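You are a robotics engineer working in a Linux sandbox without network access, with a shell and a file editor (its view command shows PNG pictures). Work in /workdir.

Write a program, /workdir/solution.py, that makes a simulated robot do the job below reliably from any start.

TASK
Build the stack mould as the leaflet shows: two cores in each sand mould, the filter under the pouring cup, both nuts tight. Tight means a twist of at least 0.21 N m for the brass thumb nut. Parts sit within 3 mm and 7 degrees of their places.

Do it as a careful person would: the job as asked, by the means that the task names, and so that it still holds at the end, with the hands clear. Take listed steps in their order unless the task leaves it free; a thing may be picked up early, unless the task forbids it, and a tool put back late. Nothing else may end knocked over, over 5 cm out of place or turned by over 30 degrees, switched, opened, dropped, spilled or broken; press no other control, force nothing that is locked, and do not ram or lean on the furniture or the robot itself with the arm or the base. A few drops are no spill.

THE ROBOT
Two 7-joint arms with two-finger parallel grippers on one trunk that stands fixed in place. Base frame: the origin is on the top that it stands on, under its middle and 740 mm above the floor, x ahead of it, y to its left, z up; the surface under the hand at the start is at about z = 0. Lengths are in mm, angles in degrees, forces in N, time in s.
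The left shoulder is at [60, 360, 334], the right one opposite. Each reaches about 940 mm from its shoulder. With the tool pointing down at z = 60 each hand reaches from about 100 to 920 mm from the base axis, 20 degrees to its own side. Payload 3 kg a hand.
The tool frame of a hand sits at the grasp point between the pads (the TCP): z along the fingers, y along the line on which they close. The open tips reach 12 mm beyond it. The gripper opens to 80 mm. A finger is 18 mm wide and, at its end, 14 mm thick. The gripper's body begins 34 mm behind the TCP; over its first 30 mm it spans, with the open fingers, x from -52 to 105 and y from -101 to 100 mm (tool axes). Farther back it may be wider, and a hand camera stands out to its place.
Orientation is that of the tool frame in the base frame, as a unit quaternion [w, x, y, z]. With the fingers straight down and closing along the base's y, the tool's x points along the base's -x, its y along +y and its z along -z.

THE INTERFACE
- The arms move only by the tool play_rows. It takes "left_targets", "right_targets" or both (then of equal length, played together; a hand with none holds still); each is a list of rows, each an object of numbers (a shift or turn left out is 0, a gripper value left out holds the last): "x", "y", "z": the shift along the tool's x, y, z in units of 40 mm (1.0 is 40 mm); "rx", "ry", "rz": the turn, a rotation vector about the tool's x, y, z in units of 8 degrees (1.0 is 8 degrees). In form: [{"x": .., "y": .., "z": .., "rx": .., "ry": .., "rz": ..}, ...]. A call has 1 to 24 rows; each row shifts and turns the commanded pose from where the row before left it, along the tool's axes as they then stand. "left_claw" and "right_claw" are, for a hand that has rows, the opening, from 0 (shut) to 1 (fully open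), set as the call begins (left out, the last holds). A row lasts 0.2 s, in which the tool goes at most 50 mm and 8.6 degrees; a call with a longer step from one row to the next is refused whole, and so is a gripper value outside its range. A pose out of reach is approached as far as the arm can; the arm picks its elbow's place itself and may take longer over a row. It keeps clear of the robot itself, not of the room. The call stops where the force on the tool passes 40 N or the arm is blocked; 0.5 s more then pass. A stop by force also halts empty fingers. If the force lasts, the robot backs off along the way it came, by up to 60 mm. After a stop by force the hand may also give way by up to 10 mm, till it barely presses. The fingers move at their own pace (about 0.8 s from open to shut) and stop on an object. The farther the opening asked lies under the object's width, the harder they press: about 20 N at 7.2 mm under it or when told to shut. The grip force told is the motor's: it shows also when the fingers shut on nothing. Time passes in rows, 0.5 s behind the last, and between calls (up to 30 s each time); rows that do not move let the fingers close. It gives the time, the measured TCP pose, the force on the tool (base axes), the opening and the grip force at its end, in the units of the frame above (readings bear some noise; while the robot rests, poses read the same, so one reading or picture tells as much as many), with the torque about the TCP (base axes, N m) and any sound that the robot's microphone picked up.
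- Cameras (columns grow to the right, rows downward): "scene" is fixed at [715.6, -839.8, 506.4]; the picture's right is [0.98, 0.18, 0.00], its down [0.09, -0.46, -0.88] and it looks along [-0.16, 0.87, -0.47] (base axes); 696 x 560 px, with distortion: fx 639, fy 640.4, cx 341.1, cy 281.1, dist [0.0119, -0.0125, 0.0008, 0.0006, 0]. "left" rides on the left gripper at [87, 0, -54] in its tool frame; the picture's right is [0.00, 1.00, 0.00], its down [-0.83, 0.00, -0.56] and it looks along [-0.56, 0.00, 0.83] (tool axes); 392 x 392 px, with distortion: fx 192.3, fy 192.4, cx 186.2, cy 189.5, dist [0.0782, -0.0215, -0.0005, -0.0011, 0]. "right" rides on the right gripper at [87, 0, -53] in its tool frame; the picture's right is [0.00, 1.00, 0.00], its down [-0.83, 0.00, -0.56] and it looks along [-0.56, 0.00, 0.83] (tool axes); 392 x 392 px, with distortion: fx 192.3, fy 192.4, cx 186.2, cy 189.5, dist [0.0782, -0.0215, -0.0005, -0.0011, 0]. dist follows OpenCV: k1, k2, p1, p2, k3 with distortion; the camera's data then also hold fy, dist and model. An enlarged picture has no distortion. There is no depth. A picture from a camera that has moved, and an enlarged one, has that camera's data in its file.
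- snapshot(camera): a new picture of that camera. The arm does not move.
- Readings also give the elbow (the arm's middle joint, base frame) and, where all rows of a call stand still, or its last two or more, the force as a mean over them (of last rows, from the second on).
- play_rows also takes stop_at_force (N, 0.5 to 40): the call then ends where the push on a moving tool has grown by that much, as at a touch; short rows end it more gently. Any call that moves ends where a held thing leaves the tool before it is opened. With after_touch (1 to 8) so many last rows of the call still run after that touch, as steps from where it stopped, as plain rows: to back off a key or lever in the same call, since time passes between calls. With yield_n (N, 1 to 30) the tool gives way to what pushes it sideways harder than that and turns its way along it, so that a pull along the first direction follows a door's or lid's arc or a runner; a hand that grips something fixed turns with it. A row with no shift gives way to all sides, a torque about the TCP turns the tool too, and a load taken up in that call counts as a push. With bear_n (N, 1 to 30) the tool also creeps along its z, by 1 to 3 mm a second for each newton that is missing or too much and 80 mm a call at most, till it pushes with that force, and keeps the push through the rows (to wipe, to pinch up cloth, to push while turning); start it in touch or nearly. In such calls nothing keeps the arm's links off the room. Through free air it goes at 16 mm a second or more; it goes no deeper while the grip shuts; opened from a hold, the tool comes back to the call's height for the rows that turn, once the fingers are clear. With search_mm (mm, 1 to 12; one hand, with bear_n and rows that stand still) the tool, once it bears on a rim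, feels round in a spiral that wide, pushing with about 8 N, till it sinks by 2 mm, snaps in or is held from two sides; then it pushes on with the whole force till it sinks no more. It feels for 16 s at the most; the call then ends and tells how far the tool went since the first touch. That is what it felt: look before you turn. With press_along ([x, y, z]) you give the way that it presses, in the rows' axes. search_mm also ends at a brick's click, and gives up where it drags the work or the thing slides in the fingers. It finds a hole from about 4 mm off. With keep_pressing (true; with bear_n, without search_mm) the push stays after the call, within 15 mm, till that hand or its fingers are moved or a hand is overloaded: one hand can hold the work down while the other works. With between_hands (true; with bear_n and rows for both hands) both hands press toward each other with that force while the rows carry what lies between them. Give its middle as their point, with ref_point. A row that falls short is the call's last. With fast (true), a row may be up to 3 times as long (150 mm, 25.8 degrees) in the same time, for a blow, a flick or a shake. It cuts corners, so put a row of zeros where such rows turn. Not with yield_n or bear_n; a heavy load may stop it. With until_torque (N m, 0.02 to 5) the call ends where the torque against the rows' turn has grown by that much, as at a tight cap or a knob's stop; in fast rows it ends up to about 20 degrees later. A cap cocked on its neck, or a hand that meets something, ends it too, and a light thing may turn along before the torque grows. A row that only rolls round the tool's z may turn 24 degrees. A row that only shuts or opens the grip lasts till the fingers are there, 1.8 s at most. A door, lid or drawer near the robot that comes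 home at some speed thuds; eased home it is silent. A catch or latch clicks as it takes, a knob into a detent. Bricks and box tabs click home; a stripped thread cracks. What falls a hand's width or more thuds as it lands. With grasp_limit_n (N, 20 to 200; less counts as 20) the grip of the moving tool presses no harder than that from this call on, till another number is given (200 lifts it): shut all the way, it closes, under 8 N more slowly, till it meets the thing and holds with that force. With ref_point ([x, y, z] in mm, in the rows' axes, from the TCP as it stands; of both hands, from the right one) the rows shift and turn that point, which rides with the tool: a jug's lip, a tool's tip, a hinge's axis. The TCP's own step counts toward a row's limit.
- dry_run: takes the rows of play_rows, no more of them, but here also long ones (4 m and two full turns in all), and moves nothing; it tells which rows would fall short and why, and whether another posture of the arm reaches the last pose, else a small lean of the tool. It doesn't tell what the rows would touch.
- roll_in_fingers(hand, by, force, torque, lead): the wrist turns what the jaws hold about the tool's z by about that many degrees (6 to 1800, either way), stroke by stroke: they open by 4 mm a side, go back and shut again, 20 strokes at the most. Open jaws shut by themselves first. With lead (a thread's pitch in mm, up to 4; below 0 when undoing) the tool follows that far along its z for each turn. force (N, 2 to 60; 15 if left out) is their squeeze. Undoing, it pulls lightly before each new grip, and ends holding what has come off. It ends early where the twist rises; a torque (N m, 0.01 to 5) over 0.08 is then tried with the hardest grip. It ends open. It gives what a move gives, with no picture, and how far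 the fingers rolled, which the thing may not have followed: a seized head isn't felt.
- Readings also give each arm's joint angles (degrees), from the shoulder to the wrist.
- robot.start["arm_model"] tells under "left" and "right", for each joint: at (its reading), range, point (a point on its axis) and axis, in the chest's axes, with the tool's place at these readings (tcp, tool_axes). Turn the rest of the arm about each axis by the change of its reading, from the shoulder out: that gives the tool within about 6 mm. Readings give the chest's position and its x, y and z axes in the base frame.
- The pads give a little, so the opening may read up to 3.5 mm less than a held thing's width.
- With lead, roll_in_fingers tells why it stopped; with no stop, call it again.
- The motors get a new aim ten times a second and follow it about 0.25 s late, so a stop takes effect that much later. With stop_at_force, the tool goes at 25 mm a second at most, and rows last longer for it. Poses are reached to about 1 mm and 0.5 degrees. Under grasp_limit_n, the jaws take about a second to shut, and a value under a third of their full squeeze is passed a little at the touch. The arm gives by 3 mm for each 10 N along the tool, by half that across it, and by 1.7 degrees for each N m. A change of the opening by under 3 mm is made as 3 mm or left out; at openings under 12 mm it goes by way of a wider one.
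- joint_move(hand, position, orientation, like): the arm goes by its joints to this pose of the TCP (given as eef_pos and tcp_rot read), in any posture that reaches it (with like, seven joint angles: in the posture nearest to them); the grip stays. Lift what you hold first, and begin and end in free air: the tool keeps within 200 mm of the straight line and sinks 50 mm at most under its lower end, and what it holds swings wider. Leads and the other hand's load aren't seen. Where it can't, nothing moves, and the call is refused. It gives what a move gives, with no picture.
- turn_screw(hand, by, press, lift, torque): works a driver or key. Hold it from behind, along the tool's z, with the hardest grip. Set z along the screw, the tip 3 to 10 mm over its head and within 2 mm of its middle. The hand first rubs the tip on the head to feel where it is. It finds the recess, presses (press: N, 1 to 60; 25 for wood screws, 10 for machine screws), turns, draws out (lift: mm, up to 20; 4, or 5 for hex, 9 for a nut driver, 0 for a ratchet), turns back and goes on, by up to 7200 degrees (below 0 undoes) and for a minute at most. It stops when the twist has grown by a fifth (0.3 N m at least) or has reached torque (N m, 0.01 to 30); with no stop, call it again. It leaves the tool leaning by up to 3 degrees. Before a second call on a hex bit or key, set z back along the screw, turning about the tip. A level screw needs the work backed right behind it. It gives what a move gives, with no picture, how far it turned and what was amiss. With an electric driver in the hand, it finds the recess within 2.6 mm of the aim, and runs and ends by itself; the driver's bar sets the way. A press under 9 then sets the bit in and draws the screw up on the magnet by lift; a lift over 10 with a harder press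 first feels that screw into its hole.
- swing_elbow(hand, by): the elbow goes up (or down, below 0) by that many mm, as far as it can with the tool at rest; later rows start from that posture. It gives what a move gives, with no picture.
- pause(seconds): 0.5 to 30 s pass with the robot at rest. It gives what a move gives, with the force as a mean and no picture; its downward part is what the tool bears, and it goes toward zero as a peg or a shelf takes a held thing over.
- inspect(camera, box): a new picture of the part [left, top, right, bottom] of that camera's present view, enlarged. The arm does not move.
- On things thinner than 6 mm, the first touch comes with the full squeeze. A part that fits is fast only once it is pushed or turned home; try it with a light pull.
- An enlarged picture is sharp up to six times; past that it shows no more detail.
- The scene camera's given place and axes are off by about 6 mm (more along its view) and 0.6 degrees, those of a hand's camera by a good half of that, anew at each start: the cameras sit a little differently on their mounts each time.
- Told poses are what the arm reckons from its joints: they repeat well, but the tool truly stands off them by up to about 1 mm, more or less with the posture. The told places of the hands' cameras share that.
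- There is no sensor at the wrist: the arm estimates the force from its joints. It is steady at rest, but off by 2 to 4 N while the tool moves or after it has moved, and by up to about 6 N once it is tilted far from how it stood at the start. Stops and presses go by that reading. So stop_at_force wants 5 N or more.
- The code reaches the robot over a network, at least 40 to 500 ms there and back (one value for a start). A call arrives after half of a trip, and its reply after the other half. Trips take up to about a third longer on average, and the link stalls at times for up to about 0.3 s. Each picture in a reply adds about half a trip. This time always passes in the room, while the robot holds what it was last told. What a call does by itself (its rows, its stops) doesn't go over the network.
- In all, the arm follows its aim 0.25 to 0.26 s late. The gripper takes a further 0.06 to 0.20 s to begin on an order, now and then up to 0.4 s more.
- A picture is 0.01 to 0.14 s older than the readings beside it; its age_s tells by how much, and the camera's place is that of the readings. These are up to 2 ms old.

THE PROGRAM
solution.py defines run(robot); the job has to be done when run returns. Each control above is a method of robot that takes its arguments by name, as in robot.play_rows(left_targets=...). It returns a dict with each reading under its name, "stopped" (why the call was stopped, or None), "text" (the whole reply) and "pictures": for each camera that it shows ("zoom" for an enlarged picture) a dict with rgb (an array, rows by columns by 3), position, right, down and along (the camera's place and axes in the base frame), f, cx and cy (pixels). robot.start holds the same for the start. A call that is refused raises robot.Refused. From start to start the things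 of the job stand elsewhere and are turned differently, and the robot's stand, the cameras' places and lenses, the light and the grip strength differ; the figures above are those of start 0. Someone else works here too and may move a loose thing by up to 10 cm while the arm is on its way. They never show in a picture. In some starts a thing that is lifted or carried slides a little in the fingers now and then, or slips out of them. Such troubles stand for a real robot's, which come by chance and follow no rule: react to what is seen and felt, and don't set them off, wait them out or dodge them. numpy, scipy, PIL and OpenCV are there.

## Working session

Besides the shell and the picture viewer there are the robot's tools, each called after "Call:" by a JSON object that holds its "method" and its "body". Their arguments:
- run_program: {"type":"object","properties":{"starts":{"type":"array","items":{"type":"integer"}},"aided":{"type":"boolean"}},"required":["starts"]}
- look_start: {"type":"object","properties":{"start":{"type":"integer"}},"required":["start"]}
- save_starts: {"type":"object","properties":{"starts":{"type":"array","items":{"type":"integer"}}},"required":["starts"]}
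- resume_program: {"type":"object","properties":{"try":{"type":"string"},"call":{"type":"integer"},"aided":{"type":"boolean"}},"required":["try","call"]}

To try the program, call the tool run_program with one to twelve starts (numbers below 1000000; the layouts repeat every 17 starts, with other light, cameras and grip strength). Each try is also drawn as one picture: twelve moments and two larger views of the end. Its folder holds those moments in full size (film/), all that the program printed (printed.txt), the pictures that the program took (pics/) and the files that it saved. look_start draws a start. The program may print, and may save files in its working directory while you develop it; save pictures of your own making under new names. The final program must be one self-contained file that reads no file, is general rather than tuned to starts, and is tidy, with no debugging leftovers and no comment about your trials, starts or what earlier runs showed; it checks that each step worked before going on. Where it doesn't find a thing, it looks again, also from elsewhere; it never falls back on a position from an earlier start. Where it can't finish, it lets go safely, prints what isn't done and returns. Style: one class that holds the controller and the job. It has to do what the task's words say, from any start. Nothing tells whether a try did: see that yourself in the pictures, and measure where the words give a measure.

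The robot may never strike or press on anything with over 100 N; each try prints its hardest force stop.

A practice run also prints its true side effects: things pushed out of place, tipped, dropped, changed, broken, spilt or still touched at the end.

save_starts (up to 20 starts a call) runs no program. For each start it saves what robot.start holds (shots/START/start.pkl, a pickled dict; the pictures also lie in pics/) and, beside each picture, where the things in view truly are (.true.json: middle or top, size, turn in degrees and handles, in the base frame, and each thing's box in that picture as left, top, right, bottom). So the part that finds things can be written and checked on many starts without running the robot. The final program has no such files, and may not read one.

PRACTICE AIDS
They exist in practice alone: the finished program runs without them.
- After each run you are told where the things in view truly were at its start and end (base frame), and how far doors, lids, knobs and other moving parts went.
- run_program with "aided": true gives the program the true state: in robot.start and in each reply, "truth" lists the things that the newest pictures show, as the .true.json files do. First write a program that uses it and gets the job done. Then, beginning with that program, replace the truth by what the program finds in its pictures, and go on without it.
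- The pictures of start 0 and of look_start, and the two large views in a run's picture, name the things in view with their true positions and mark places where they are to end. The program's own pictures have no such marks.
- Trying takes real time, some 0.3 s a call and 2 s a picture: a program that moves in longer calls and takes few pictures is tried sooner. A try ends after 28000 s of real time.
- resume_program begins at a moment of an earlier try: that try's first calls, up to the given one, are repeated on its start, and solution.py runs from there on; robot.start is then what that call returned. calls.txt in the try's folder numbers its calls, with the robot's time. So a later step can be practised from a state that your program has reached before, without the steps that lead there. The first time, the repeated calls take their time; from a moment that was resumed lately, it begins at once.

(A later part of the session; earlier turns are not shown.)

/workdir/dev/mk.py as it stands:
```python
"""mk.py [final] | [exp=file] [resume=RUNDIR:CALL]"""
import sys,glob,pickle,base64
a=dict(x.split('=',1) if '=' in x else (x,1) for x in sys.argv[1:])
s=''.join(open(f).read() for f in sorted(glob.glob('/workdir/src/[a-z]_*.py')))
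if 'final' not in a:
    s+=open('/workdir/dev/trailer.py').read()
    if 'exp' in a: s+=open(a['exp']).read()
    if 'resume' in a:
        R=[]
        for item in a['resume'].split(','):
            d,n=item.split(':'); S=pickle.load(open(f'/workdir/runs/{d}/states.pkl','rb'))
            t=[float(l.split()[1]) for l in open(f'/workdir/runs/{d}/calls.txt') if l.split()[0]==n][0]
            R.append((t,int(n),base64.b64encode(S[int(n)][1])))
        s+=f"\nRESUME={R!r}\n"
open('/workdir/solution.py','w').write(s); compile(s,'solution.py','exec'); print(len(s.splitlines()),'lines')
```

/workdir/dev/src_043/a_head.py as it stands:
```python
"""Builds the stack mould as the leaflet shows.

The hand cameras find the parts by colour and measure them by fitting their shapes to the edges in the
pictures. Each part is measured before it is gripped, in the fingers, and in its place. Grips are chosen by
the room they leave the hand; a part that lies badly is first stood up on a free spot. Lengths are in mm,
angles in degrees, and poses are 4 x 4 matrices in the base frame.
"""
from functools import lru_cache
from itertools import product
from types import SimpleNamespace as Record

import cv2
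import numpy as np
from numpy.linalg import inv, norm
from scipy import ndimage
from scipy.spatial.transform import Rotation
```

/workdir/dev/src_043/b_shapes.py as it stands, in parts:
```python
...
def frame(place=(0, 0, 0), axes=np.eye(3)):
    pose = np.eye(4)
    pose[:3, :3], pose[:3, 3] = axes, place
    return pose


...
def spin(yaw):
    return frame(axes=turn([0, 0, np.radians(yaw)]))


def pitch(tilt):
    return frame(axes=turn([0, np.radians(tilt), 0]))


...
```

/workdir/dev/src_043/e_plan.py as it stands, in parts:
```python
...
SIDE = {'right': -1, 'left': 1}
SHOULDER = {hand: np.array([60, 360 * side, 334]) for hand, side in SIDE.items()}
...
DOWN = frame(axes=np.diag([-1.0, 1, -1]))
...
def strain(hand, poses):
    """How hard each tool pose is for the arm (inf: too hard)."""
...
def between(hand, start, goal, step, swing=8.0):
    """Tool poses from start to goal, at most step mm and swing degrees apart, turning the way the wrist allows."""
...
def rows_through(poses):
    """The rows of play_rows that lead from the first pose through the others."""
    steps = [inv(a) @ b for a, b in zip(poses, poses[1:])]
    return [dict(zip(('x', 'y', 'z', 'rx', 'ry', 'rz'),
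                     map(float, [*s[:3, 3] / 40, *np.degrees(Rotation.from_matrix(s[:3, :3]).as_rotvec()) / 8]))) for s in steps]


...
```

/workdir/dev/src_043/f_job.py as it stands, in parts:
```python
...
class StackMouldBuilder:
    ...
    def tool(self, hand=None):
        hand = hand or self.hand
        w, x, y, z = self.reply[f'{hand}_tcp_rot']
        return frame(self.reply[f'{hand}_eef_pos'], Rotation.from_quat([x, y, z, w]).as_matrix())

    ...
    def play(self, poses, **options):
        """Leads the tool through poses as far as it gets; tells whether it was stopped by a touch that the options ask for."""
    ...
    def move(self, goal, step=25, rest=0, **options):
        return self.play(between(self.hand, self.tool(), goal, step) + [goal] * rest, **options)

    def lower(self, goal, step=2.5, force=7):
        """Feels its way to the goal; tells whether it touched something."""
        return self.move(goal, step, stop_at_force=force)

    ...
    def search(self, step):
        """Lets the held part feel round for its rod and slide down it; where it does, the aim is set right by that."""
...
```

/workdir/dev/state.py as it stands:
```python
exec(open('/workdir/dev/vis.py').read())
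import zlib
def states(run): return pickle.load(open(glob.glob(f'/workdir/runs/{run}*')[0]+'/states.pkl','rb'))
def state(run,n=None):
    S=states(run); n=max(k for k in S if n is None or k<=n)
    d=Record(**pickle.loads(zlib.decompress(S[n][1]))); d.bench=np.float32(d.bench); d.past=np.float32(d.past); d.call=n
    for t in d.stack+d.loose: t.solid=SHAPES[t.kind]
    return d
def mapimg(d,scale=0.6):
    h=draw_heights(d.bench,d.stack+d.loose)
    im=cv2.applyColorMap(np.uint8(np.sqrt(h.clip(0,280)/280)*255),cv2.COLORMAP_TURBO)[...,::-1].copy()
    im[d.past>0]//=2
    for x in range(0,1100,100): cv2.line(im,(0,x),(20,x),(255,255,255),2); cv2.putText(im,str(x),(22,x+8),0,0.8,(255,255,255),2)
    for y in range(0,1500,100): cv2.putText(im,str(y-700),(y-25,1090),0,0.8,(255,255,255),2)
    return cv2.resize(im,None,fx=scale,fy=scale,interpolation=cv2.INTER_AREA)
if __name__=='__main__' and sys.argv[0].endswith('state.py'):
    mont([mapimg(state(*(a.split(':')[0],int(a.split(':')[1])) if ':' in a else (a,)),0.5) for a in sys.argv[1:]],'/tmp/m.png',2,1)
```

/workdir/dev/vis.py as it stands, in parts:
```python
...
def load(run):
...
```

Call:
{"method": "run_program", "body": {"starts": [150], "aided": true}}

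```text
start 150: the program ran to its end; ended at 135 s after 676 calls; force stops 0; side effects: none; picture: runs/044_start150/film.png
truly, at the start (base frame, mm): mould stack base middle [506.0, 23.0, 97.0], turned -71.0 degrees; sand mould middle [203.0, -172.0, 24.0], turned 135.0 degrees; white core middle [205.0, -253.0, 12.0], turned -145.0 degrees; white core middle [329.0, -210.0, 22.0], turned 86.0 degrees; sand mould middle [265.0, -110.0, 24.0], turned 135.0 degrees; white core middle [148.0, -216.0, 8.0], turned -45.0 degrees; white core middle [281.0, -257.0, 22.0], turned 82.0 degrees; sand mould middle [327.0, -47.0, 24.0], turned 135.0 degrees; white core middle [459.0, -196.0, 22.0], turned -44.0 degrees; white core middle [415.0, -217.0, 22.0], turned 45.0 degrees; sand mould middle [590.0, 231.0, 24.0], turned 135.0 degrees; white core middle [442.0, -250.0, 12.0], turned -155.0 degrees; white core middle [359.0, -334.0, 12.0], turned -21.0 degrees; brown cover mould middle [652.0, 294.0, 22.0], turned 135.0 degrees; foam filter middle [659.0, 99.0, 19.0], turned 153.0 degrees; blue clamp plate middle [713.0, 356.0, 24.0], turned 135.0 degrees
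truly, at the end (base frame, mm): mould stack base middle [506.0, 23.0, 97.0], turned -71.0 degrees; sand mould middle [203.0, -172.0, 24.0], turned 135.0 degrees; white core middle [205.0, -253.0, 12.0], turned -145.0 degrees; white core middle [329.0, -210.0, 22.0], turned 86.0 degrees; sand mould middle [265.0, -110.0, 24.0], turned 135.0 degrees; white core middle [148.0, -216.0, 8.0], turned -45.0 degrees; white core middle [281.0, -257.0, 22.0], turned 82.0 degrees; sand mould middle [327.0, -47.0, 24.0], turned 135.0 degrees; white core middle [459.0, -196.0, 22.0], turned -44.0 degrees; white core middle [415.0, -217.0, 22.0], turned 45.0 degrees; sand mould middle [590.0, 231.0, 24.0], turned 135.0 degrees; white core middle [442.0, -250.0, 12.0], turned -155.0 degrees; white core middle [359.0, -334.0, 12.0], turned -21.0 degrees; brown cover mould middle [652.0, 294.0, 22.0], turned 135.0 degrees; foam filter middle [659.0, 99.0, 19.0], turned 153.0 degrees; blue clamp plate middle [713.0, 356.0, 24.0], turned 135.0 degrees
                                                                                                                                                                                                                                                                                                                                                                                                                                                                                                                                                                                                                                                                                                                                                                                                                                                                                                                                                                                                                                                                                                                                                                                                                                                                                                                                                                                                   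                                                                                                                                                                                                                                                                                                                                                                                                                                                                                                                                                                                                                                                                                                                                                                                                                                                                                                                                                                                                                                                                                                                                                          END t 135.3 real 339 left 21 surveys 0
```

```bash
cd /workdir && cat > dev/t_dry.py <<'EOF'
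import pickle,re,sys,numpy as np
exec(''.join(open(f'/workdir/src/{n}').read() for n in ('a_head.py','b_shapes.py','c_vision.py','d_survey.py','e_plan.py')))
out=pickle.load(open(sys.argv[1],'rb'))
from collections import defaultdict
G=defaultdict(dict)
for hand,T,slant,az,cam,pose,n,t in out:
    if 'every row is in reach' in t: c='  OK '
    else:
        m=re.search(r'row (\d+): (.*?); short by ([\d.]+) mm and ([\d.]+)',t)
        if m:
            why=m.group(2); k='B' if 'body' in why else 'A' if 'other arm' in why else 'S' if 'itself' in why else 'J' if 'joint' in why else '?'
            if k=='?': print(why)
            c=f"{k}{float(m.group(3)):3.0f}"+('p' if 'another posture of the arm reaches' in t else ' ')
        else: c=' ??? '; print(t[:200])
    st=strain(hand,pose[None])[0]
    G[hand,T][cam*slant,az]=c+('*' if np.isfinite(st) else ' ')
for k,g in G.items():
    print(k); print('     ',' '.join(f'{a:6d}' for a in range(0,360,30)))
    for s in sorted({s for s,a in g}): print(f'{s:5d}',' '.join(g[s,a] for a in range(0,360,30)))
print(out[5][-1])
print((spin(0)@pitch(30)@DOWN).round(2))
EOF
python dev/t_dry.py runs/044_start150/dry.pkl
```

```text
('right', (109, -256))
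           0     30     60     90    120    150    180    210    240    270    300    330
  -30 J208   J209   J208   B218   J202   J 74   J 70   J 65   J 24   J 19   J200   B216  
  -15 J198   B211   J198   J197   J194   J 65   J 62   J 59   J 16   J 14   J192   J196  
    0 J183   J183   J183   B199   J183   J 52   J 52   J 52   J  8   J  8   J183   B199  
   15 J160   J157   J158   J163   J168   J 35   J 40   J 45   J 87   J 89   J172   J165  
   30 J117   J 99   J 99   J121   J148   J 12   J 25   J 36   J 81   J 86   J157   J137  
   40 J 61   B 30   B 73   B 28   J124   J124   J 13   J 29   J 78   J 84   B147   J111  
   47 B 54   B 37   B 68   B 29   B 58   J114   J132   J 25   B 80   J 82   B115   B 97  
('right', (121, -274))
           0     30     60     90    120    150    180    210    240    270    300    330
  -30 J204   J205   J204   B213   J198   J 72   J 68   J 63   J 23   J 18   B207   B212  
  -15 J194   B206   J194   J193   J189   J 63   J 61   J 57   J 16   J 13   B201   J193  
    0 J180   J180   J180   B195   J180   J 51   J 51   J 51   J  8   J  8   J180   B195  
   15 J157   J154   J156   J161   J167   J 36   J 40   J 44   J 86   J  4   J168   J161  
   30 J113   J 98   J106   J126   J148   J 16   J 27   J 37   J 80   J 85   J152   J133  
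   40 J 54   B 28   B 16   J 73   J129   J127   J 16   J 32   J 77   J 83   B144   B111  
   47 B 52   B 39   B 26   B 46   J 84   B126   J  8   J 27   B 80   B 85   B111   B 90  
('right', (160, -340))
           0     30     60     90    120    150    180    210    240    270    300    330
  -30 J203   J204   J203   B212   J194   J 71   J 67   B 62   J 70   J 73   B207   B211  
  -15 J193   B205   J193   J191   J187   J 62   J 59   J 56   J 62   J 64   J189   J192  
    0 J179   J179   J179   B194   J179   J 51   J 51   J 51   J 52   J 51   J179   B194  
   15 J155   J155   J157   J161   J169   J 39   J 43   J 47   J 39   J 34   J164   J159  
   30 B117   J103   J118   J138   J156   J 24   J 33   J 42   B 29   B 19   B151   B134  
   40 B 46   B 27   J 66   J114   J145   B 23   J 26   J 38   B 18   B127   B130   B 99  
   47 B 23   B 33   B 65   J 90   J112   J129   J 21   J 36   B 10   B122   B102   B 51  
('right', (70, -230))
           0     30     60     90    120    150    180    210    240    270    300    330
  -30 B246   B247   B247   J233   J229   B 99   J 83   J 78   J 32p  J 27p  J 22   J243  
  -15 B237   B238   B238   B238   J220   B 91   J 74   J 71   J 23   J 21   J 17   B235  
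    0 J208   J208   J208   J209   J209   J 64   J 64   J 63   J 15   J 15   J 14   J209  
   15 J186   J183   J183   J187   J194   J 45   J 50   J 54   J  4   J  7   J 10   J192  
   30 J147   J128   J122   J140   J168   J 17   J 31   J 42   J 92   J 97   J  6   J168  
   40 J 99   B 47   B  4   B 41   J122   J137   J 12   J 32   J 87   J 94   J  3   J145  
   47 B 72   B 49   B  4 * B 35 * B 34   J118   J145   J 27   B 90   J 92   J 98   J127  
('left', (109, -256))
           0     30     60     90    120    150    180    210    240    270    300    330
  -30 B 93   A 93   B 88   B 86 * B 77 * B 60 * B 38 * B 19 * B 81   B 26   B 65   B 88 *
  -15 B 80 * A 64   B 77   B 77 * B 75 * B 63 * B 41 * B 20 * B 18 * B 22   B 66 * B 78 *
    0 B 68 * B 48   B 65   B 67 * B 67 * B 66 * B 47 * B 40 * B 40 * B 40 * B 68 * B 68 *
   15 B 65 * B 30   A 34   B 73   B 70 * B 70 * A 53 * A 59 * B 61 * B 60 * B 76 * B 75 *
   30 B 62 * B 32   A 17   B 81   B 75   A 75 * A 95 * A 95 * A 89 * A 75 * B 88 * B 82 *
   40 B 59 * B 33   B 45   B 88   B 80 * A107   A116 * A111 * A109 * A 85 * B 95 * B 86 *
   47 B 58 * B 33   B 41   B 92   B 84   A124   A127 * A121 * A121 * A 96   B 99 * B 88 *
('left', (121, -274))
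           0     30     60     90    120    150    180    210    240    270    300    330
  -30 B 96   A 95   B 89   B 87 * B 77 * B 58 * B 39 * B 19 * B 14 * B 46   B 74 * B 91 *
  -15 B 81 * B 76   B 78   B 77 * B 75 * B 62 * B 37 * B 23 * B 23 * B 52 * B 73 * B 78 *
    0 B 68 * A 46   B 67   A 70 * B 69 * B 66 * B 45 * B 41 * B 41 * B 64 * B 70 * A 71 *
   15 B 64 * A 35   B 60   B 74 * B 72 * B 70 * B 64 * B 64 * B 66 * B 77 * B 77 * B 76 *
   30 B 60 * B 33   B 43   B 82   B 77 * A 82 * A 98 * A 95 * A 93 * B 89 * B 89 * B 83 *
   40 B 57 * B 33   B 46   B 91   B 82 * A111 * A118 * A113 * A113 * B 96 * B 97 * B 87 *
   47 B 57 * B 33   B 48   B 97   B 86   A127 * A130 * A125 * A123 * A100   B102   B 89 *
('left', (160, -340))
           0     30     60     90    120    150    180    210    240    270    300    330
  -30 B100   B119   B 97   B 86   B 70   B 46   B 17   B 30   B 62   B 81   B 93   A 99  
  -15 B 85   A 94   A 88   B 83   B 73   B 44   B 27   B 28   B 62   B 82   A 88   A 88  
    0 A 55   A 86   A 88   A 85   A 73   A 52   B 43   B 44   B 73   A 87   A 89   B 84  
   15 A 48   A 69   B 87   A 88   A 79   B 75   A 78   A 81   B 88   A 89   A 88   B 80  
   30 B 37   A 42   B 88   A 94   A 89   A104   A115   A113   A108   B103   B 96   B 76  
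   40 B 40   A 21   B 98   A 98   A 96   A129   A135   A129   A125   B114   B106   B 76  
   47 B 41   B 21   B105   A105   A123   A143   A146   A138   A135   B122   B110   B 76  
('left', (70, -230))
           0     30     60     90    120    150    180    210    240    270    300    330
  -30 B 97   A 98   B 92   B 92 * B 85 * B 71 * B 50 * B 25   B 50     OK   B 22   B 79  
  -15 B 84   B 81   B 67   B 80 * B 82 * B 71 * B 54 * B 27   B 16   B 13   B 39   B 76  
    0 B 70 * B 67   A 50   B 69 * B 70 * B 70 * B 59 * B 37 * B 40 * B 40 * B 64 * B 70 *
   15 B 73 * B 56   A 39   B 60   B 73   B 73   A 65   A 66 * A 65 * A 55 * B 76 * B 78 *
   30 B 73 * B 45   B 60   B 51   B 78   B 80   A104 * A103 * A101 * A 76 * B 87 * B 87 *
   40 B 74 * B 39   B 74   B 44   B 83   A111   A125 * A121 * A118 * A 94 * B 94 * B 93 *
   47 B 74 * B 39   B 70   B 38   B 87   A133   A136 * A132 * A126 * A105 * B 99 * B 96 *
right hand would fall short: row 1, 2, 3 (row 1: joint 2, 4 at its end (1 is at the shoulder); short by 52.0 mm and 23.0 degrees; no clear posture reaches the last pose from here)
[[-0.87  0.   -0.5   0.  ]
 [ 0.    1.    0.    0.  ]
 [ 0.5   0.   -0.87  0.  ]
 [ 0.    0.    0.    1.  ]]
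```

```bash
cd /workdir && cat > dev/x45.py <<'EOF'

def experiment(s):
    out=[]
    for hand in ('right','left'):
        s.hand=hand
        s.play([*between(hand,s.tool(),frame((330,-200 if hand=='right' else -60,220))@spin(30 if hand=='right' else -50)@DOWN,45)])
        for op in (80,28):
          s.opening[hand]=op; s.play([s.tool()]*2)
          for bearing in (60,20) if op==28 else (60,):
            for slant,rel in product((-30,30,40,47,55,62),range(-60,61,15)):
                    az=bearing+rel+180*(slant<0)
                    P=lambda r,z:frame((*(SHOULDER['right'][:2]+r*spin(bearing)[:2,0]),z))@spin(az)@pitch(slant)@DOWN
                    R=(200,170,150,140,130,120,110,100,90)
                    poses=[s.tool(),frame((330,-200,120),P(200,0)[:3,:3])]+[P(r,14) for r in R]
                    way=[p for a,b in zip(poses,poses[1:]) for p in between(hand,a,b,1000,100)]
                    try: t=s.robot.r.dry_run(**{f'{hand}_targets':rows_through(poses[:1]+way)})['text']
                    except s.robot.Refused as e: t='REF '+str(e)
                    out.append((hand,op,bearing,slant,rel,len(way),R,t))
        s.play([*between(hand,s.tool(),frame((400,470*SIDE[hand],330))@DOWN,45)])
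    pickle.dump(out,open('dry.pkl','wb'))
    print(len(out), sum('every row is in reach' in o[-1] for o in out))
EOF
python dev/mk.py exp=dev/x45.py
cat > dev/t_dry2.py <<'EOF'
import pickle,re,sys,numpy as np
out=pickle.load(open(sys.argv[1],'rb'))
from collections import defaultdict
G=defaultdict(dict)
for hand,op,bearing,slant,rel,n,R,t in out:
    if 'every row is in reach' in t: c='   all  '
    else:
        m=re.search(r'short: row ([\d, ]+) \(row (\d+): (.*?); short by ([\d.]+) mm and ([\d.]+)',t)
        if not m: print(t[:200]); c='???'
        else:
            bad={int(x) for x in m.group(1).split(',')}; why=m.group(3); k='B' if 'body' in why else 'A' if 'other arm' in why else 'S' if 'itself' in why else 'J' if 'joint' in why else '?'
            ok=[r for i,r in enumerate(R) if n-len(R)+i+1 not in bad]
            c=f"{min(ok) if ok else 0:4d}{k}{float(m.group(4)):3.0f}"
    G[hand,op,bearing][slant,rel]=c
for k,g in G.items():
    print(k); print('     ',' '.join(f'{a:8d}' for a in range(-60,61,15)))
    for s in sorted({s for s,a in g}): print(f'{s:5d}',' '.join(g[s,a] for a in range(-60,61,15)))
EOF
```

```text
1874 lines
```

Call:
{"method": "run_program", "body": {"starts": [150], "aided": true}}

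```text
start 150: the program ran to its end; ended at 76 s after 332 calls; force stops 0; side effects: none; picture: runs/045_start150/film.png
truly, at the start (base frame, mm): mould stack base middle [506.0, 23.0, 97.0], turned -71.0 degrees; sand mould middle [203.0, -172.0, 24.0], turned 135.0 degrees; white core middle [205.0, -253.0, 12.0], turned -145.0 degrees; white core middle [329.0, -210.0, 22.0], turned 86.0 degrees; sand mould middle [265.0, -110.0, 24.0], turned 135.0 degrees; white core middle [148.0, -216.0, 8.0], turned -45.0 degrees; white core middle [281.0, -257.0, 22.0], turned 82.0 degrees; sand mould middle [327.0, -47.0, 24.0], turned 135.0 degrees; white core middle [459.0, -196.0, 22.0], turned -44.0 degrees; white core middle [415.0, -217.0, 22.0], turned 45.0 degrees; sand mould middle [590.0, 231.0, 24.0], turned 135.0 degrees; white core middle [442.0, -250.0, 12.0], turned -155.0 degrees; white core middle [359.0, -334.0, 12.0], turned -21.0 degrees; brown cover mould middle [652.0, 294.0, 22.0], turned 135.0 degrees; foam filter middle [659.0, 99.0, 19.0], turned 153.0 degrees; blue clamp plate middle [713.0, 356.0, 24.0], turned 135.0 degrees
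truly, at the end (base frame, mm): mould stack base middle [506.0, 23.0, 97.0], turned -71.0 degrees; sand mould middle [203.0, -172.0, 24.0], turned 135.0 degrees; white core middle [205.0, -253.0, 12.0], turned -145.0 degrees; white core middle [329.0, -210.0, 22.0], turned 86.0 degrees; sand mould middle [265.0, -110.0, 24.0], turned 135.0 degrees; white core middle [148.0, -216.0, 8.0], turned -45.0 degrees; white core middle [281.0, -257.0, 22.0], turned 82.0 degrees; sand mould middle [327.0, -47.0, 24.0], turned 135.0 degrees; white core middle [459.0, -196.0, 22.0], turned -44.0 degrees; white core middle [415.0, -217.0, 22.0], turned 45.0 degrees; sand mould middle [590.0, 231.0, 24.0], turned 135.0 degrees; white core middle [442.0, -250.0, 12.0], turned -155.0 degrees; white core middle [359.0, -334.0, 12.0], turned -21.0 degrees; brown cover mould middle [652.0, 294.0, 22.0], turned 135.0 degrees; foam filter middle [659.0, 99.0, 19.0], turned 153.0 degrees; blue clamp plate middle [713.0, 356.0, 24.0], turned 135.0 degrees
                                                                                                                                                                                                                                                                                                                                                                                                                                                                                                                                                                                                                                                                                                                                                                                                                                                                                                                                                                                                                                                                                                                                                                                                                                                                                                                                                                                                   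                                                                                                                                                                                                                                                                                                                                                                                                                                                                                                                                                                                                                                                                                                                                                                                                                                                                                                                                                                                                                                                                                                                                                           END t 76.2 real 228 left 21 surveys 0
```

```bash
cd /workdir && python dev/t_dry2.py runs/045_start150/dry.pkl
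```

```text
REF row 20 goes too far
REF row 20 goes too far
('right', 80, 60)
           -60      -45      -30      -15        0       15       30       45       60
  -30  170B 20  150B  4  140J  4  140J  8  150J  6  170B  9  130B 47 ???  170B 19
   30  170B 20  150B 10  170B 11  170B 16  170B 15  170B 16  170J 16  170B  5  170B 19
   40  170B 14  140B 11  150B  6  150B  9  150B  8  150B  9  150B  7  140B 11  170B 10
   47  170B  9  140B  4  140B  6  140B  8  140B  5  140B  6  140B  6  140B  4  170B  5
   55  150B 13  130B 10  130B  4  120B 12  120B 10  120B 12  130B  4  130B  8  150B  9
   62  150B  8  130B  5  110B 12  110B 10  110B  7  110B  9  110B 12  120B 13    0B  6
('right', 28, 60)
           -60      -45      -30      -15        0       15       30       45       60
  -30  170B 20  150B  4  140J  4  140J  9  150J  6  170B  9  130B 47 ???  170B 19
   30  170B 20  150B  9  170B 11  170B 16  170B 15  170B 16  170J 16  170B  5  170B 19
   40  170B 12  140B 10  150B  6  150B  9  150B  8  150B  9  150B  7  140B 11  170B 10
   47  170B  7  140B  4  140B  6  140B  6  140B  5  140B  6  140B  6  140B  4  170B  5
   55  150B 13  130B  4  130B  4  120B 12  120B 10  120B 12  130B  4  130B  4  150B  9
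   62  150B  8  120B  6  110B 12  110B 10  110B  6  110B  9  110B 12  120B  5    0B  6
('right', 28, 20)
           -60      -45      -30      -15        0       15       30       45       60
  -30  170B 15  140B  5  140J  4  140J  8  150J  6  170B  4  170B 10    0J 28  170B 21
   30  200J  4  150B 10  170B 11  170B 15  170B 14  170B 15  170B  9  170B  5  170B 20
   40  170B  7  140B 11  150B  6  150B  7  150B  6  150B  8  150B  5  140B  9  170B 14
   47  150B 12  140B  4  140B  6  140B  5  140B  4  140B  6  140B  5  130B 12  170B  9
   55  150B  6  130B  4  120B 13  120B 10  120B  9  120B 11  120B 13  120B 13  150B 13
   62  140B 10  120B  4  110B 10  110B  7  110B  6  110B  9  110B 11  120B  6  150B  8
('left', 80, 60)
           -60      -45      -30      -15        0       15       30       45       60
  -30  170B 20  140B 11  130B 12  130B 11  130B  8  130B 11  130B 12  140B  9  170B 17
   30  170B 20  150B 10  170B 11  170B 16  170B 15  170B 16  170B 11  150B 10  170B 19
   40  170B 13  140B 10  150B  6  150B  9    0A 49  150B  9  150B  7  140B 11  170B 11
   47  170B  7  140B  4  140B  6  140B  8  140A  4  140B  6  140B  6  140B  4  170B  6
   55  150B 11  130B  8  130B  4  120B 12    0A 13  120B 12  130J 11  130J 72  150B 10
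   62  150B  6  130B  4  110B 12  110B 10  110? 44    0J 11    0J 90    0J161    0B  4
('left', 28, 60)
           -60      -45      -30      -15        0       15       30       45       60
  -30  170B 20  140B 11  130B 12  130B 10  130B  8  130B 10  130B 12  140B  9  170B 17
   30  170B 19  150B  9  170B 11  170B 16  170B 15  170B 16  170B 11  150B 10  170B 18
   40  170B 11  140B 10  150B  6  150B  9    0A 49  150B  9  150B  6  140B 11  170B 10
   47  170B  6  130B 13  140B  6  140B  6  140A  4  140B  6  140B  6  140B  4  170B  5
   55  150B 10  130B  4  130B  4  120B 11    0A 14  120B 11  130J 11  130J 72  150B 10
   62  150B  5  120B  5  110B 11  110B  9  110? 44    0J 11    0J 90    0J161    0B  4
('left', 28, 20)
           -60      -45      -30      -15        0       15       30       45       60
  -30  170B 15  140B  4  130B 11  130B  9  130B  6  130B 10  130B 11  140B 12  170B 20
   30  170B 15  150B 10  170B 10  170B 15  170B 14  170B 14  170B  9  150B  6  170B 20
   40    0? 21  140B 10  150B  5  150B  6  150B  5  150B  7  150B  5    0A 38  170B 12
   47    0? 82    0? 16  140B  5  140B  5  130B 12  140B  5  140B  5    0? 31  170B  7
   55    0?  5    0? 82  120B 12  120B 10  120B  9  120B 11  120B 13  120? 39  150B 13
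   62    0? 16    0?153  110? 21  110B  6  110B  5  110B  7  110B 11  120?  2  150B  9
```

```bash
cd /workdir && python dev/state.py 043_start136:60 2>&1 | tail -30 || true; grep -n "^STEP" runs/043_start136/printed.txt | head -2
```

```text
Traceback (most recent call last):
  File "/workdir/dev/state.py", line 17, in <module>
    mont([mapimg(state(*(a.split(':')[0],int(a.split(':')[1])) if ':' in a else (a,)),0.5) for a in sys.argv[1:]],'/tmp/m.png',2,1)
                 ~~~~~^^^^^^^^^^^^^^^^^^^^^^^^^^^^^^^^^^^^^^^^^^^^^^^^^^^^^^^^^^^^^^^
  File "/workdir/dev/state.py", line 5, in state
    S=states(run); n=max(k for k in S if n is None or k<=n)
                     ~~~^^^^^^^^^^^^^^^^^^^^^^^^^^^^^^^^^^^
ValueError: max() iterable argument is empty
81:STEP 1 mould 0 call 127 t 230 real 559
114:STEP 2 core -37 call 156 t 282 real 647
```

```bash
cd /workdir && sed -n 1,40p dev/state.py; grep -m1 -B24 "SURVEY" runs/043_start136/printed.txt | cut -c1-100
```

```text
exec(open('/workdir/dev/vis.py').read())
import zlib
def states(run): return pickle.load(open(glob.glob(f'/workdir/runs/{run}*')[0]+'/states.pkl','rb'))
def state(run,n=None):
    S=states(run); n=max(k for k in S if n is None or k<=n)
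    d=Record(**pickle.loads(zlib.decompress(S[n][1]))); d.bench=np.float32(d.bench); d.past=np.float32(d.past); d.call=n
    for t in d.stack+d.loose: t.solid=SHAPES[t.kind]
    return d
def mapimg(d,scale=0.6):
    h=draw_heights(d.bench,d.stack+d.loose)
    im=cv2.applyColorMap(np.uint8(np.sqrt(h.clip(0,280)/280)*255),cv2.COLORMAP_TURBO)[...,::-1].copy()
    im[d.past>0]//=2
    for x in range(0,1100,100): cv2.line(im,(0,x),(20,x),(255,255,255),2); cv2.putText(im,str(x),(22,x+8),0,0.8,(255,255,255),2)
    for y in range(0,1500,100): cv2.putText(im,str(y-700),(y-25,1090),0,0.8,(255,255,255),2)
    return cv2.resize(im,None,fx=scale,fy=scale,interpolation=cv2.INTER_AREA)
if __name__=='__main__' and sys.argv[0].endswith('state.py'):
    mont([mapimg(state(*(a.split(':')[0],int(a.split(':')[1])) if ':' in a else (a,)),0.5) for a in sys.argv[1:]],'/tmp/m.png',2,1)
      #124 t226 r n2 [ 681.6 -302.8   57.1] e[0.3 0.7 0.4] r0.1 F[ 0.  0. -0.] M[ 0.09  0.24 -0.07] 
      #126 t230 r n14 [ 597.7 -255.5   94.3] e[-0.1 -0.2 -0.2] r0.3 F[ 2.  1. -2.] M[-0.13  0.44  0.
   study v49 True core [ 595.7 -209.9   22. ] yaw -0.0 lean 0.0 s0.48 -> core [ 595.1 -210.2   22.1]
     base [472.6  45.   97. ] yaw 79.1 lean 0.0 s0.38
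     plate [464.7 407.9  22.9] yaw -0.3 lean 0.9 s0.81
     mould [ 466.  -151.4   24.2] yaw 0.0 lean 1.5 s0.76
     mould [ 465.9 -240.5   23.5] yaw -0.0 lean 3.9 s0.74
     mould [ 465.9 -327.6   23.2] yaw 0.1 lean 0.5 s0.72
     cover [465.  319.6  24.5] yaw -0.2 lean 0.5 s0.71
     mould [465.3 231.7  25.3] yaw -0.2 lean 0.5 s0.70
     core [ 402.4 -388.9   12. ] yaw 0.0 lean 0.0 s0.63
     core [ 541.6 -386.8   12. ] yaw 0.0 lean 0.0 s0.62
     cup [674.1 260.7  36.1] yaw 0.0 lean 0.0 s0.69
     core [ 612.7 -287.9   22. ] yaw -0.0 lean 0.0 s0.58
     core [ 636.4 -377.8   22. ] yaw -0.0 lean 0.0 s0.67
     core [ 677.7 -259.9   22. ] yaw 0.0 lean 0.0 s0.61
     nut [634.2 376.1  17.3] yaw 0.0 lean 0.0 s0.61
     collar [582.  405.2  16. ] yaw -0.0 lean 0.0 s0.70
     collar [585.5 462.6  11.6] yaw 0.9 lean 40.3 s0.76
     filter [601.3 177.7  15.9] yaw 0.9 lean 40.3 s0.69
     core [ 617.3 -146.3   22. ] yaw 0.0 lean 0.0 s0.79
     nut [590.6 279.8  18.2] yaw -6.4 lean 0.6 s0.72
     core [ 702.7 -166.3    8.4] yaw -90.9 lean 90.6 s0.69
     core [ 595.1 -210.2   22.1] yaw 0.0 lean 0.0 s0.72
  SURVEY missing [] t 230.0
```

```bash
cd /workdir && cat > dev/x46.py <<'EOF'

def experiment(s):
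    s.hand='right'; s.opening['right']=28
    s.move(frame((330,-300,220))@spin(20)@pitch(40)@DOWN,45)
    for slant in (40,50,55,60,65,70):
        P=lambda z:frame((200,-290,z))@spin(20)@pitch(slant)@DOWN
        s.move(P(60),30,2)
        s.lower(P(2),1.5,6)
        print('SLANT',slant,s.tool()[2,3],np.degrees(np.arcsin(s.tool()[2,0])),s.reply['right_contact_force'])
        s.robot.r.inspect(camera='scene',box=[0,230,200,430])
        s.move(P(60),30,1)
    s.move(frame((330,-300,220))@spin(20)@pitch(40)@DOWN,45)
EOF
python dev/mk.py exp=dev/x46.py
```

```text
1865 lines
```

Call:
{"method": "run_program", "body": {"starts": [136], "aided": true}}

```text
start 136: the program ran to its end; ended at 4 s after 2 calls; force stops 1, the hardest at 40 N; side effects: none; picture: runs/046_start136/film.png
truly, at the start (base frame, mm): mould stack base middle [474.0, 46.0, 97.0], turned -101.0 degrees; sand mould middle [465.0, -328.0, 24.0], turned -180.0 degrees; white core middle [541.0, -387.0, 12.0], turned -53.0 degrees; white core middle [402.0, -389.0, 12.0], turned 56.0 degrees; sand mould middle [465.0, -240.0, 24.0], turned -180.0 degrees; white core middle [638.0, -383.0, 12.0], turned -55.0 degrees; white core middle [612.0, -288.0, 22.0], turned -148.0 degrees; sand mould middle [465.0, -152.0, 24.0], turned -180.0 degrees; white core middle [595.0, -210.0, 22.0], turned 90.0 degrees; white core middle [677.0, -260.0, 22.0], turned -73.0 degrees; sand mould middle [465.0, 232.0, 24.0], turned -180.0 degrees; white core middle [703.0, -166.0, 8.0], turned 92.0 degrees; white core middle [617.0, -146.0, 22.0], turned 127.0 degrees; brown cover mould middle [465.0, 320.0, 22.0], turned -180.0 degrees; foam filter middle [602.0, 178.0, 16.0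], turned 100.0 degrees; blue clamp plate middle [465.0, 408.0, 24.0], turned -180.0 degrees
truly, at the end (base frame, mm): mould stack base middle [474.0, 46.0, 97.0], turned -101.0 degrees; sand mould middle [465.0, -328.0, 24.0], turned -180.0 degrees; white core middle [541.0, -387.0, 12.0], turned -53.0 degrees; white core middle [402.0, -389.0, 12.0], turned 56.0 degrees; sand mould middle [465.0, -240.0, 24.0], turned -180.0 degrees; white core middle [638.0, -383.0, 12.0], turned -55.0 degrees; white core middle [612.0, -288.0, 22.0], turned -148.0 degrees; sand mould middle [465.0, -152.0, 24.0], turned -180.0 degrees; white core middle [595.0, -210.0, 22.0], turned 90.0 degrees; white core middle [677.0, -260.0, 22.0], turned -73.0 degrees; sand mould middle [465.0, 232.0, 24.0], turned -180.0 degrees; white core middle [703.0, -166.0, 8.0], turned 92.0 degrees; white core middle [617.0, -146.0, 22.0], turned 127.0 degrees; brown cover mould middle [465.0, 320.0, 22.0], turned -180.0 degrees; foam filter middle [602.0, 178.0, 16.0], turned 100.0 degrees; blue clamp plate middle [465.0, 408.0, 24.0], turned -180.0 degrees
                                                                                                                                                                                                                                                                                                                                                                                                                                                                                                                                                                                                                                                                                                                                                                                                                                                                                                                                                                                                                                                                                                                                                                                                                                                                                              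                                                                                                                                                                                                                                                                                                                                                                                                                                                                                                                                                                                                                                                                                                                                                                                                                                                                                                                                                                                                                                                                                                                                                                                                                                                                   END t 4.3 real 4 left 21 surveys 0
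```

```bash
cd /workdir && cut -c1-300 runs/046_start136/printed.txt | head
```

```text
      #1 t2 r n6 [ 329.9 -300.   219.6] e[-0.1  0.  -0.4] r0.2 F[ 1.  1. -0.] M[-0.18  0.34  0.  ] w28.2 g0.1 q[ 10 -11   5 148  -3  83  -4] sag0  
   !play: stopped in row 8 (right hand): the force on the tool passed its limit at 40 N (the readings are from after the stop); the commanded pose is now the measured one
Traceback (most recent call last):
  File "solution.py", line 1848, in run
    try: experiment(s)
         ~~~~~~~~~~^^^
  File "solution.py", line 1860, in experiment
    s.move(P(60),30,2)
    ~~~~~~^^^^^^^^^^^^
  File "solution.py", line 1052, in move
```

View /workdir/runs/046_start136/film.png

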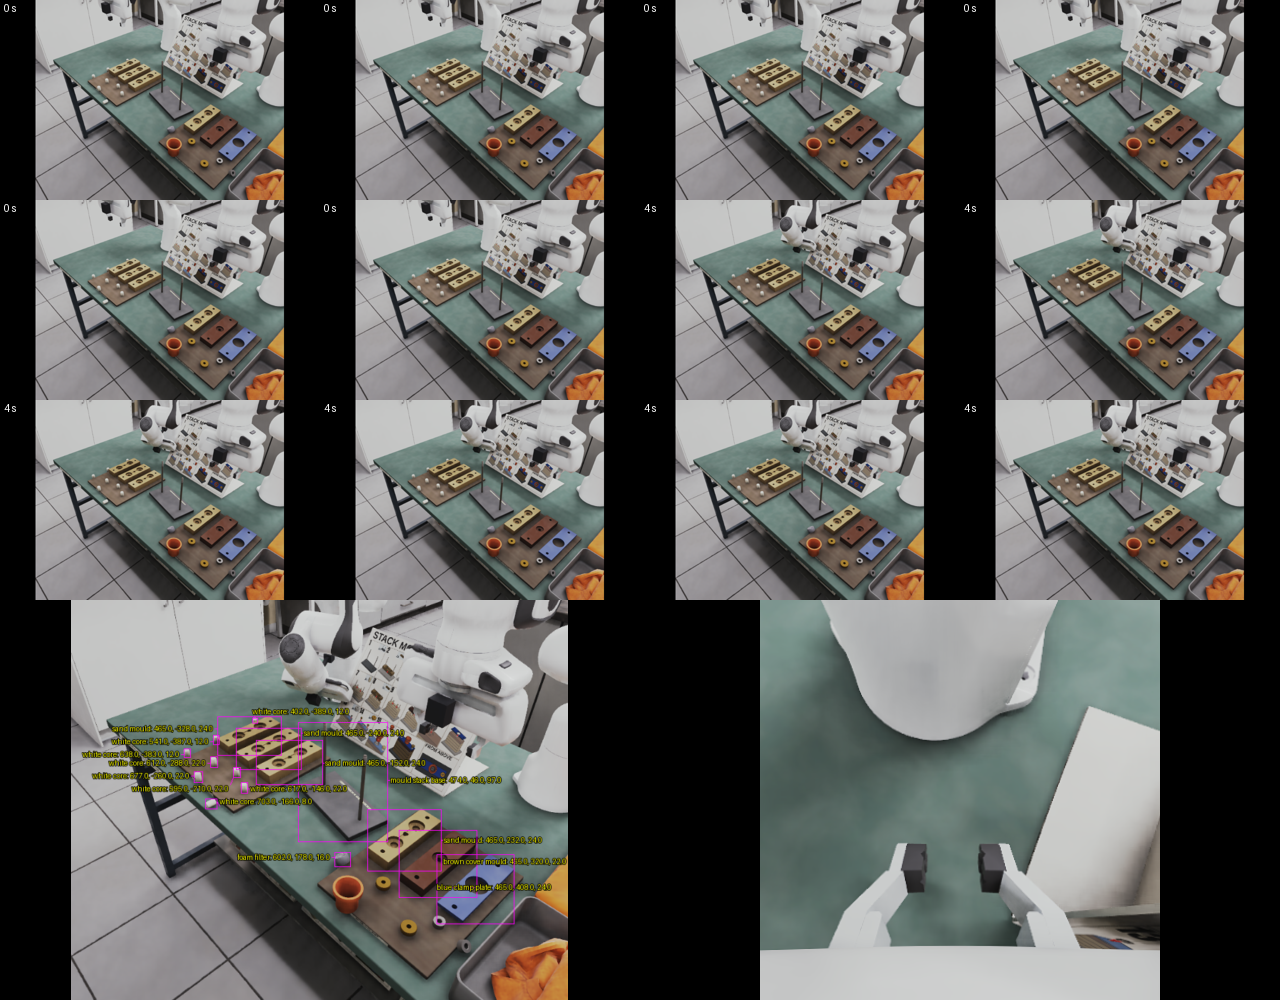

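```bash
cd /workdir && cat > dev/x46.py <<'EOF'

def experiment(s):
    s.hand='right'; s.opening['right']=28
    s.move(frame((330,-460,220))@spin(-35)@pitch(40)@DOWN,45)
    for slant in (40,50,55,60,65,70):
        P=lambda z:frame((210,-470,z))@spin(-35)@pitch(slant)@DOWN
        s.lower(P(70),8,10)
        s.lower(P(45),4,8)
        s.lower(P(2),1.5,6)
        print('SLANT',slant,s.tool()[2,3],np.degrees(np.arcsin(s.tool()[2,0])),s.reply['right_contact_force'])
        s.robot.r.inspect(camera='scene',box=[120,60,340,280])
        s.move(P(70),30,1)
    s.move(frame((330,-460,220))@spin(-35)@pitch(40)@DOWN,45)
EOF
python dev/mk.py exp=dev/x46.py
```

```text
1866 lines
```

Call:
{"method": "run_program", "body": {"starts": [136], "aided": true}}

```text
start 136: the program ran to its end; ended at 68 s after 32 calls; force stops 0; side effects: none; picture: runs/047_start136/film.png
truly, at the start (base frame, mm): mould stack base middle [474.0, 46.0, 97.0], turned -101.0 degrees; sand mould middle [465.0, -328.0, 24.0], turned -180.0 degrees; white core middle [541.0, -387.0, 12.0], turned -53.0 degrees; white core middle [402.0, -389.0, 12.0], turned 56.0 degrees; sand mould middle [465.0, -240.0, 24.0], turned -180.0 degrees; white core middle [638.0, -383.0, 12.0], turned -55.0 degrees; white core middle [612.0, -288.0, 22.0], turned -148.0 degrees; sand mould middle [465.0, -152.0, 24.0], turned -180.0 degrees; white core middle [595.0, -210.0, 22.0], turned 90.0 degrees; white core middle [677.0, -260.0, 22.0], turned -73.0 degrees; sand mould middle [465.0, 232.0, 24.0], turned -180.0 degrees; white core middle [703.0, -166.0, 8.0], turned 92.0 degrees; white core middle [617.0, -146.0, 22.0], turned 127.0 degrees; brown cover mould middle [465.0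, 320.0, 22.0], turned -180.0 degrees; foam filter middle [602.0, 178.0, 16.0], turned 100.0 degrees; blue clamp plate middle [465.0, 408.0, 24.0], turned -180.0 degrees
truly, at the end (base frame, mm): mould stack base middle [474.0, 46.0, 97.0], turned -101.0 degrees; sand mould middle [465.0, -328.0, 24.0], turned -180.0 degrees; white core middle [541.0, -387.0, 12.0], turned -53.0 degrees; white core middle [402.0, -389.0, 12.0], turned 56.0 degrees; sand mould middle [465.0, -240.0, 24.0], turned -180.0 degrees; white core middle [638.0, -383.0, 12.0], turned -55.0 degrees; white core middle [612.0, -288.0, 22.0], turned -148.0 degrees; sand mould middle [465.0, -152.0, 24.0], turned -180.0 degrees; white core middle [595.0, -210.0, 22.0], turned 90.0 degrees; white core middle [677.0, -260.0, 22.0], turned -73.0 degrees; sand mould middle [465.0, 232.0, 24.0], turned -180.0 degrees; white core middle [703.0, -166.0, 8.0], turned 92.0 degrees; white core middle [617.0, -146.0, 22.0], turned 127.0 degrees; brown cover mould middle [465.0, 320.0, 22.0], turned -180.0 degrees; foam filter middle [602.0, 178.0, 16.0], turned 100.0 degrees; blue clamp plate middle [465.0, 408.0, 24.0], turned -180.0 degrees
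                                                                                                                                                                                                                                                                                                                                                                                                                                                                                                                                                                                                                                                                                                                                                                                                                                                                                                                                                                                                                                                                                                                                                                                                                                                                                                                                                                                                                                                                                                                                                                                                                                                                                                                                                                                                                                                                                                                                                                                                                                                                                                                                                                                                                                                                                                                                                                                                                                                                                                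                                                               END t 67.4 real 73 left 21 surveys 0
```

```bash
cd /workdir && cut -c1-220 runs/047_start136/printed.txt | head -40; ls runs/047_start136/pics
```

```text
      #1 t2 r n8 [ 329.  -459.9  220.1] e[-1.   0.1  0.1] r0.1 F[-1.  2.  0.] M[-0.11  0.06  0.12] w28.2 g0.1 q[-10 -10 -15 147   5  82   9] sag1  
      #2 t11 r n24 [ 210.  -470.6   70.6] e[ 0.  -0.6  0.6] r0.2 F[1. 1. 1.] M[-0.25  0.19  0.17] w28.2 g0.1 q[-15   3 -20 166   1  51  -1] sag1  
      #3 t13 r n7 [ 210.7 -470.1   45.2] e[ 0.7 -0.1  0.2] r0.1 F[-0.  2.  2.] M[-0.07  0.07  0.17] w28.2 g0.0 q[-15   9 -19 165   4  46  -4] sag1  
      #4 t18 r n29 [ 210.  -469.2   15.1] e[ 0.   0.8 13.1] r0.1 F[-3.  0. -0.] M[ 0.02 -0.17 -0.06] w28.2 g0.1 q[-16  17 -16 163   9  41  -7] sag1 stopped in row 23 (right hand): TOUCH 
SLANT 40 15.1 39.95535485051171 [-3.2, 0.0, -0.4]
      #5 t20 r n3 [ 209.6 -470.1   70.5] e[-0.4 -0.1  0.5] r0.2 F[-0.  2. -0.] M[-0.22  0.14  0.07] w28.2 g0.0 q[-14   2 -21 166   1  51  -1] sag1  
      #6 t21 r n2 [ 209.6 -469.7   70.1] e[-0.4  0.3  0.1] r0.1 F[-1.  2.  1.] M[-0.07  0.02  0.22] w28.2 g0.1 q[-14  10 -20 159   4  61  -4] sag1  
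      #7 t23 r n7 [ 210.2 -470.3   45.1] e[ 0.2 -0.3  0.1] r0.2 F[-0.  1.  0.] M[0.03 0.11 0.13] w28.2 g0.0 q[-15  16 -18 158   6  57  -6] sag2  
      #8 t29 r n29 [ 209.7 -469.8   14.9] e[-0.3  0.2 12.9] r0.2 F[-1.  2.  3.] M[-0.14 -0.08  0.  ] w28.2 g0.1 q[-16  23 -16 156   9  52  -8] sag3 stopped in row 23 (right hand): TOUCH 
SLANT 50 14.9 50.131733160307704 [-0.6, 1.9, 2.8]
      #9 t30 r n3 [ 209.5 -469.7   70.4] e[-0.5  0.3  0.4] r0.3 F[-1.  2. -2.] M[0.01 0.28 0.22] w28.2 g0.0 q[-14  10 -20 160   3  61  -4] sag2  
      #10 t31 r n1 [ 210.  -470.4   69.5] e[ 0.  -0.4 -0.5] r0.3 F[-2.  2. -0.] M[-0.02  0.17  0.07] w28.2 g0.0 q[-14  14 -19 156   4  66  -5] sag2  
      #11 t34 r n7 [ 209.6 -469.8   44.7] e[-0.4  0.2 -0.3] r0.2 F[-0.  1.  1.] M[-0.06  0.    0.19] w28.2 g0.2 q[-15  20 -18 155   7  62  -6] sag3  
      #12 t39 r n29 [ 211.  -470.4   16.7] e[ 1.  -0.4 14.7] r0.2 F[-1.  1.  1.] M[0.07 0.02 0.16] w28.2 g0.1 q[-16  26 -16 153   9  58  -8] sag3 stopped in row 22 (right hand): TOUCH 
SLANT 55 16.7 54.81781013149638 [-0.6, 0.9, 1.3]
      #13 t40 r n3 [ 209.1 -469.6   70.1] e[-0.9  0.4  0.1] r0.2 F[-0. -2. -1.] M[ 0.27  0.17 -0.01] w28.2 g0.1 q[-14  14 -20 156   4  66  -4] sag2  
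      #14 t41 r n1 [ 209.6 -470.    70.1] e[-0.4  0.   0.1] r0.1 F[0. 0. 0.] M[-0.01  0.28  0.08] w28.2 g0.0 q[-15  18 -19 153   5  71  -6] sag2  
      #15 t44 r n7 [ 209.2 -469.2   45. ] e[-0.8  0.8  0. ] r0.4 F[-0. -0.  1.] M[ 0.09 -0.03 -0.07] w28.2 g0.1 q[-15  23 -18 152   7  67  -7] sag3  
      #16 t48 r n29 [ 210.  -470.1   22.5] e[ 0.  -0.1 20.5] r0.4 F[-2.  3.  1.] M[-0.09  0.05  0.21] w28.2 g0.0 q[-16  28 -16 150   8  64  -8] sag4 stopped in row 17 (right hand): TOUCH 
SLANT 60 22.5 59.97381574989147 [-1.6, 2.8, 1.0]
      #17 t50 r n3 [ 209.2 -469.8   70.5] e[-0.8  0.2  0.5] r0.1 F[-0.  1. -1.] M[0.16 0.09 0.11] w28.2 g0.0 q[-15  18 -19 153   5  71  -6] sag3  
      #18 t50 r n1 [ 209.8 -470.1   69.4] e[-0.2 -0.1 -0.6] r0.1 F[-2.  1. -1.] M[ 0.16  0.14 -0.23] w28.2 g0.1 q[-15  22 -18 149   6  75  -6] sag3  
      #19 t53 r n7 [ 209.9 -469.9   44.8] e[-0.1  0.1 -0.2] r0.1 F[-0.  1.  2.] M[-0.04  0.15  0.18] w28.2 g0.1 q[-16  27 -17 148   7  72  -7] sag3  
      #20 t56 r n29 [ 210.  -469.7   28.2] e[ 0.   0.3 26.2] r0.1 F[-2.  1.  1.] M[-0.02  0.11  0.11] w28.2 g0.0 q[-16  30 -16 147   8  70  -8] sag4 stopped in row 14 (right hand): TOUCH 
SLANT 65 28.2 64.89870771302489 [-1.7, 1.3, 0.6]
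      #21 t58 r n3 [ 209.7 -469.9   70.3] e[-0.3  0.1  0.3] r0.1 F[-1.  0. -0.] M[ 0.01  0.09 -0.01] w28.2 g0.0 q[-15  22 -18 149   6  75  -6] sag3  
      #22 t59 r n1 [ 210.  -470.    70.1] e[0.  0.  0.1] r0.2 F[-2.  3.  1.] M[-0.1   0.17  0.06] w28.2 g0.1 q[-16  26 -18 146   6  80  -7] sag3  
      #23 t61 r n7 [ 210.7 -470.2   44.1] e[ 0.7 -0.2 -0.9] r0.2 F[-0. -1.  2.] M[-0.05 -0.03 -0.03] w28.2 g0.0 q[-16  31 -16 144   7  77  -8] sag4  
      #24 t64 r n29 [ 210.7 -470.2   33.8] e[ 0.7 -0.2 31.8] r0.2 F[-1.  1.  2.] M[-0.06 -0.02  0.12] w28.2 g0.1 q[-16  33 -16 144   8  76  -8] sag4 stopped in row 9 (right hand): TOUCH 
SLANT 70 33.8 70.06125235806546 [-0.9, 1.1, 2.1]
      #25 t66 r n3 [ 209.6 -470.7   70. ] e[-0.4 -0.7  0. ] r0.2 F[-1.  1. -1.] M[0.02 0.16 0.01] w28.2 g0.0 q[-16  26 -18 146   6  80  -7] sag4  
      #26 t67 r n5 [ 330.9 -459.8  219.9] e[ 0.9  0.2 -0.1] r0.5 F[-2.  0. -0.] M[ 0.06 -0.1  -0.02] w28.2 g0.0 q[-10 -10 -15 146   5  82  10] sag1  
                                                                                                                                                                                                                            
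000_left.json
000_left.png
000_right.json
000_right.png
000_scene.json
000_scene.png
007_zoom.json
007_zoom.png
014_zoom.json
014_zoom.png
020_zoom.json
020_zoom.png
026_zoom.json
026_zoom.png
032_zoom.json
032_zoom.png
038_zoom.json
038_zoom.png
```

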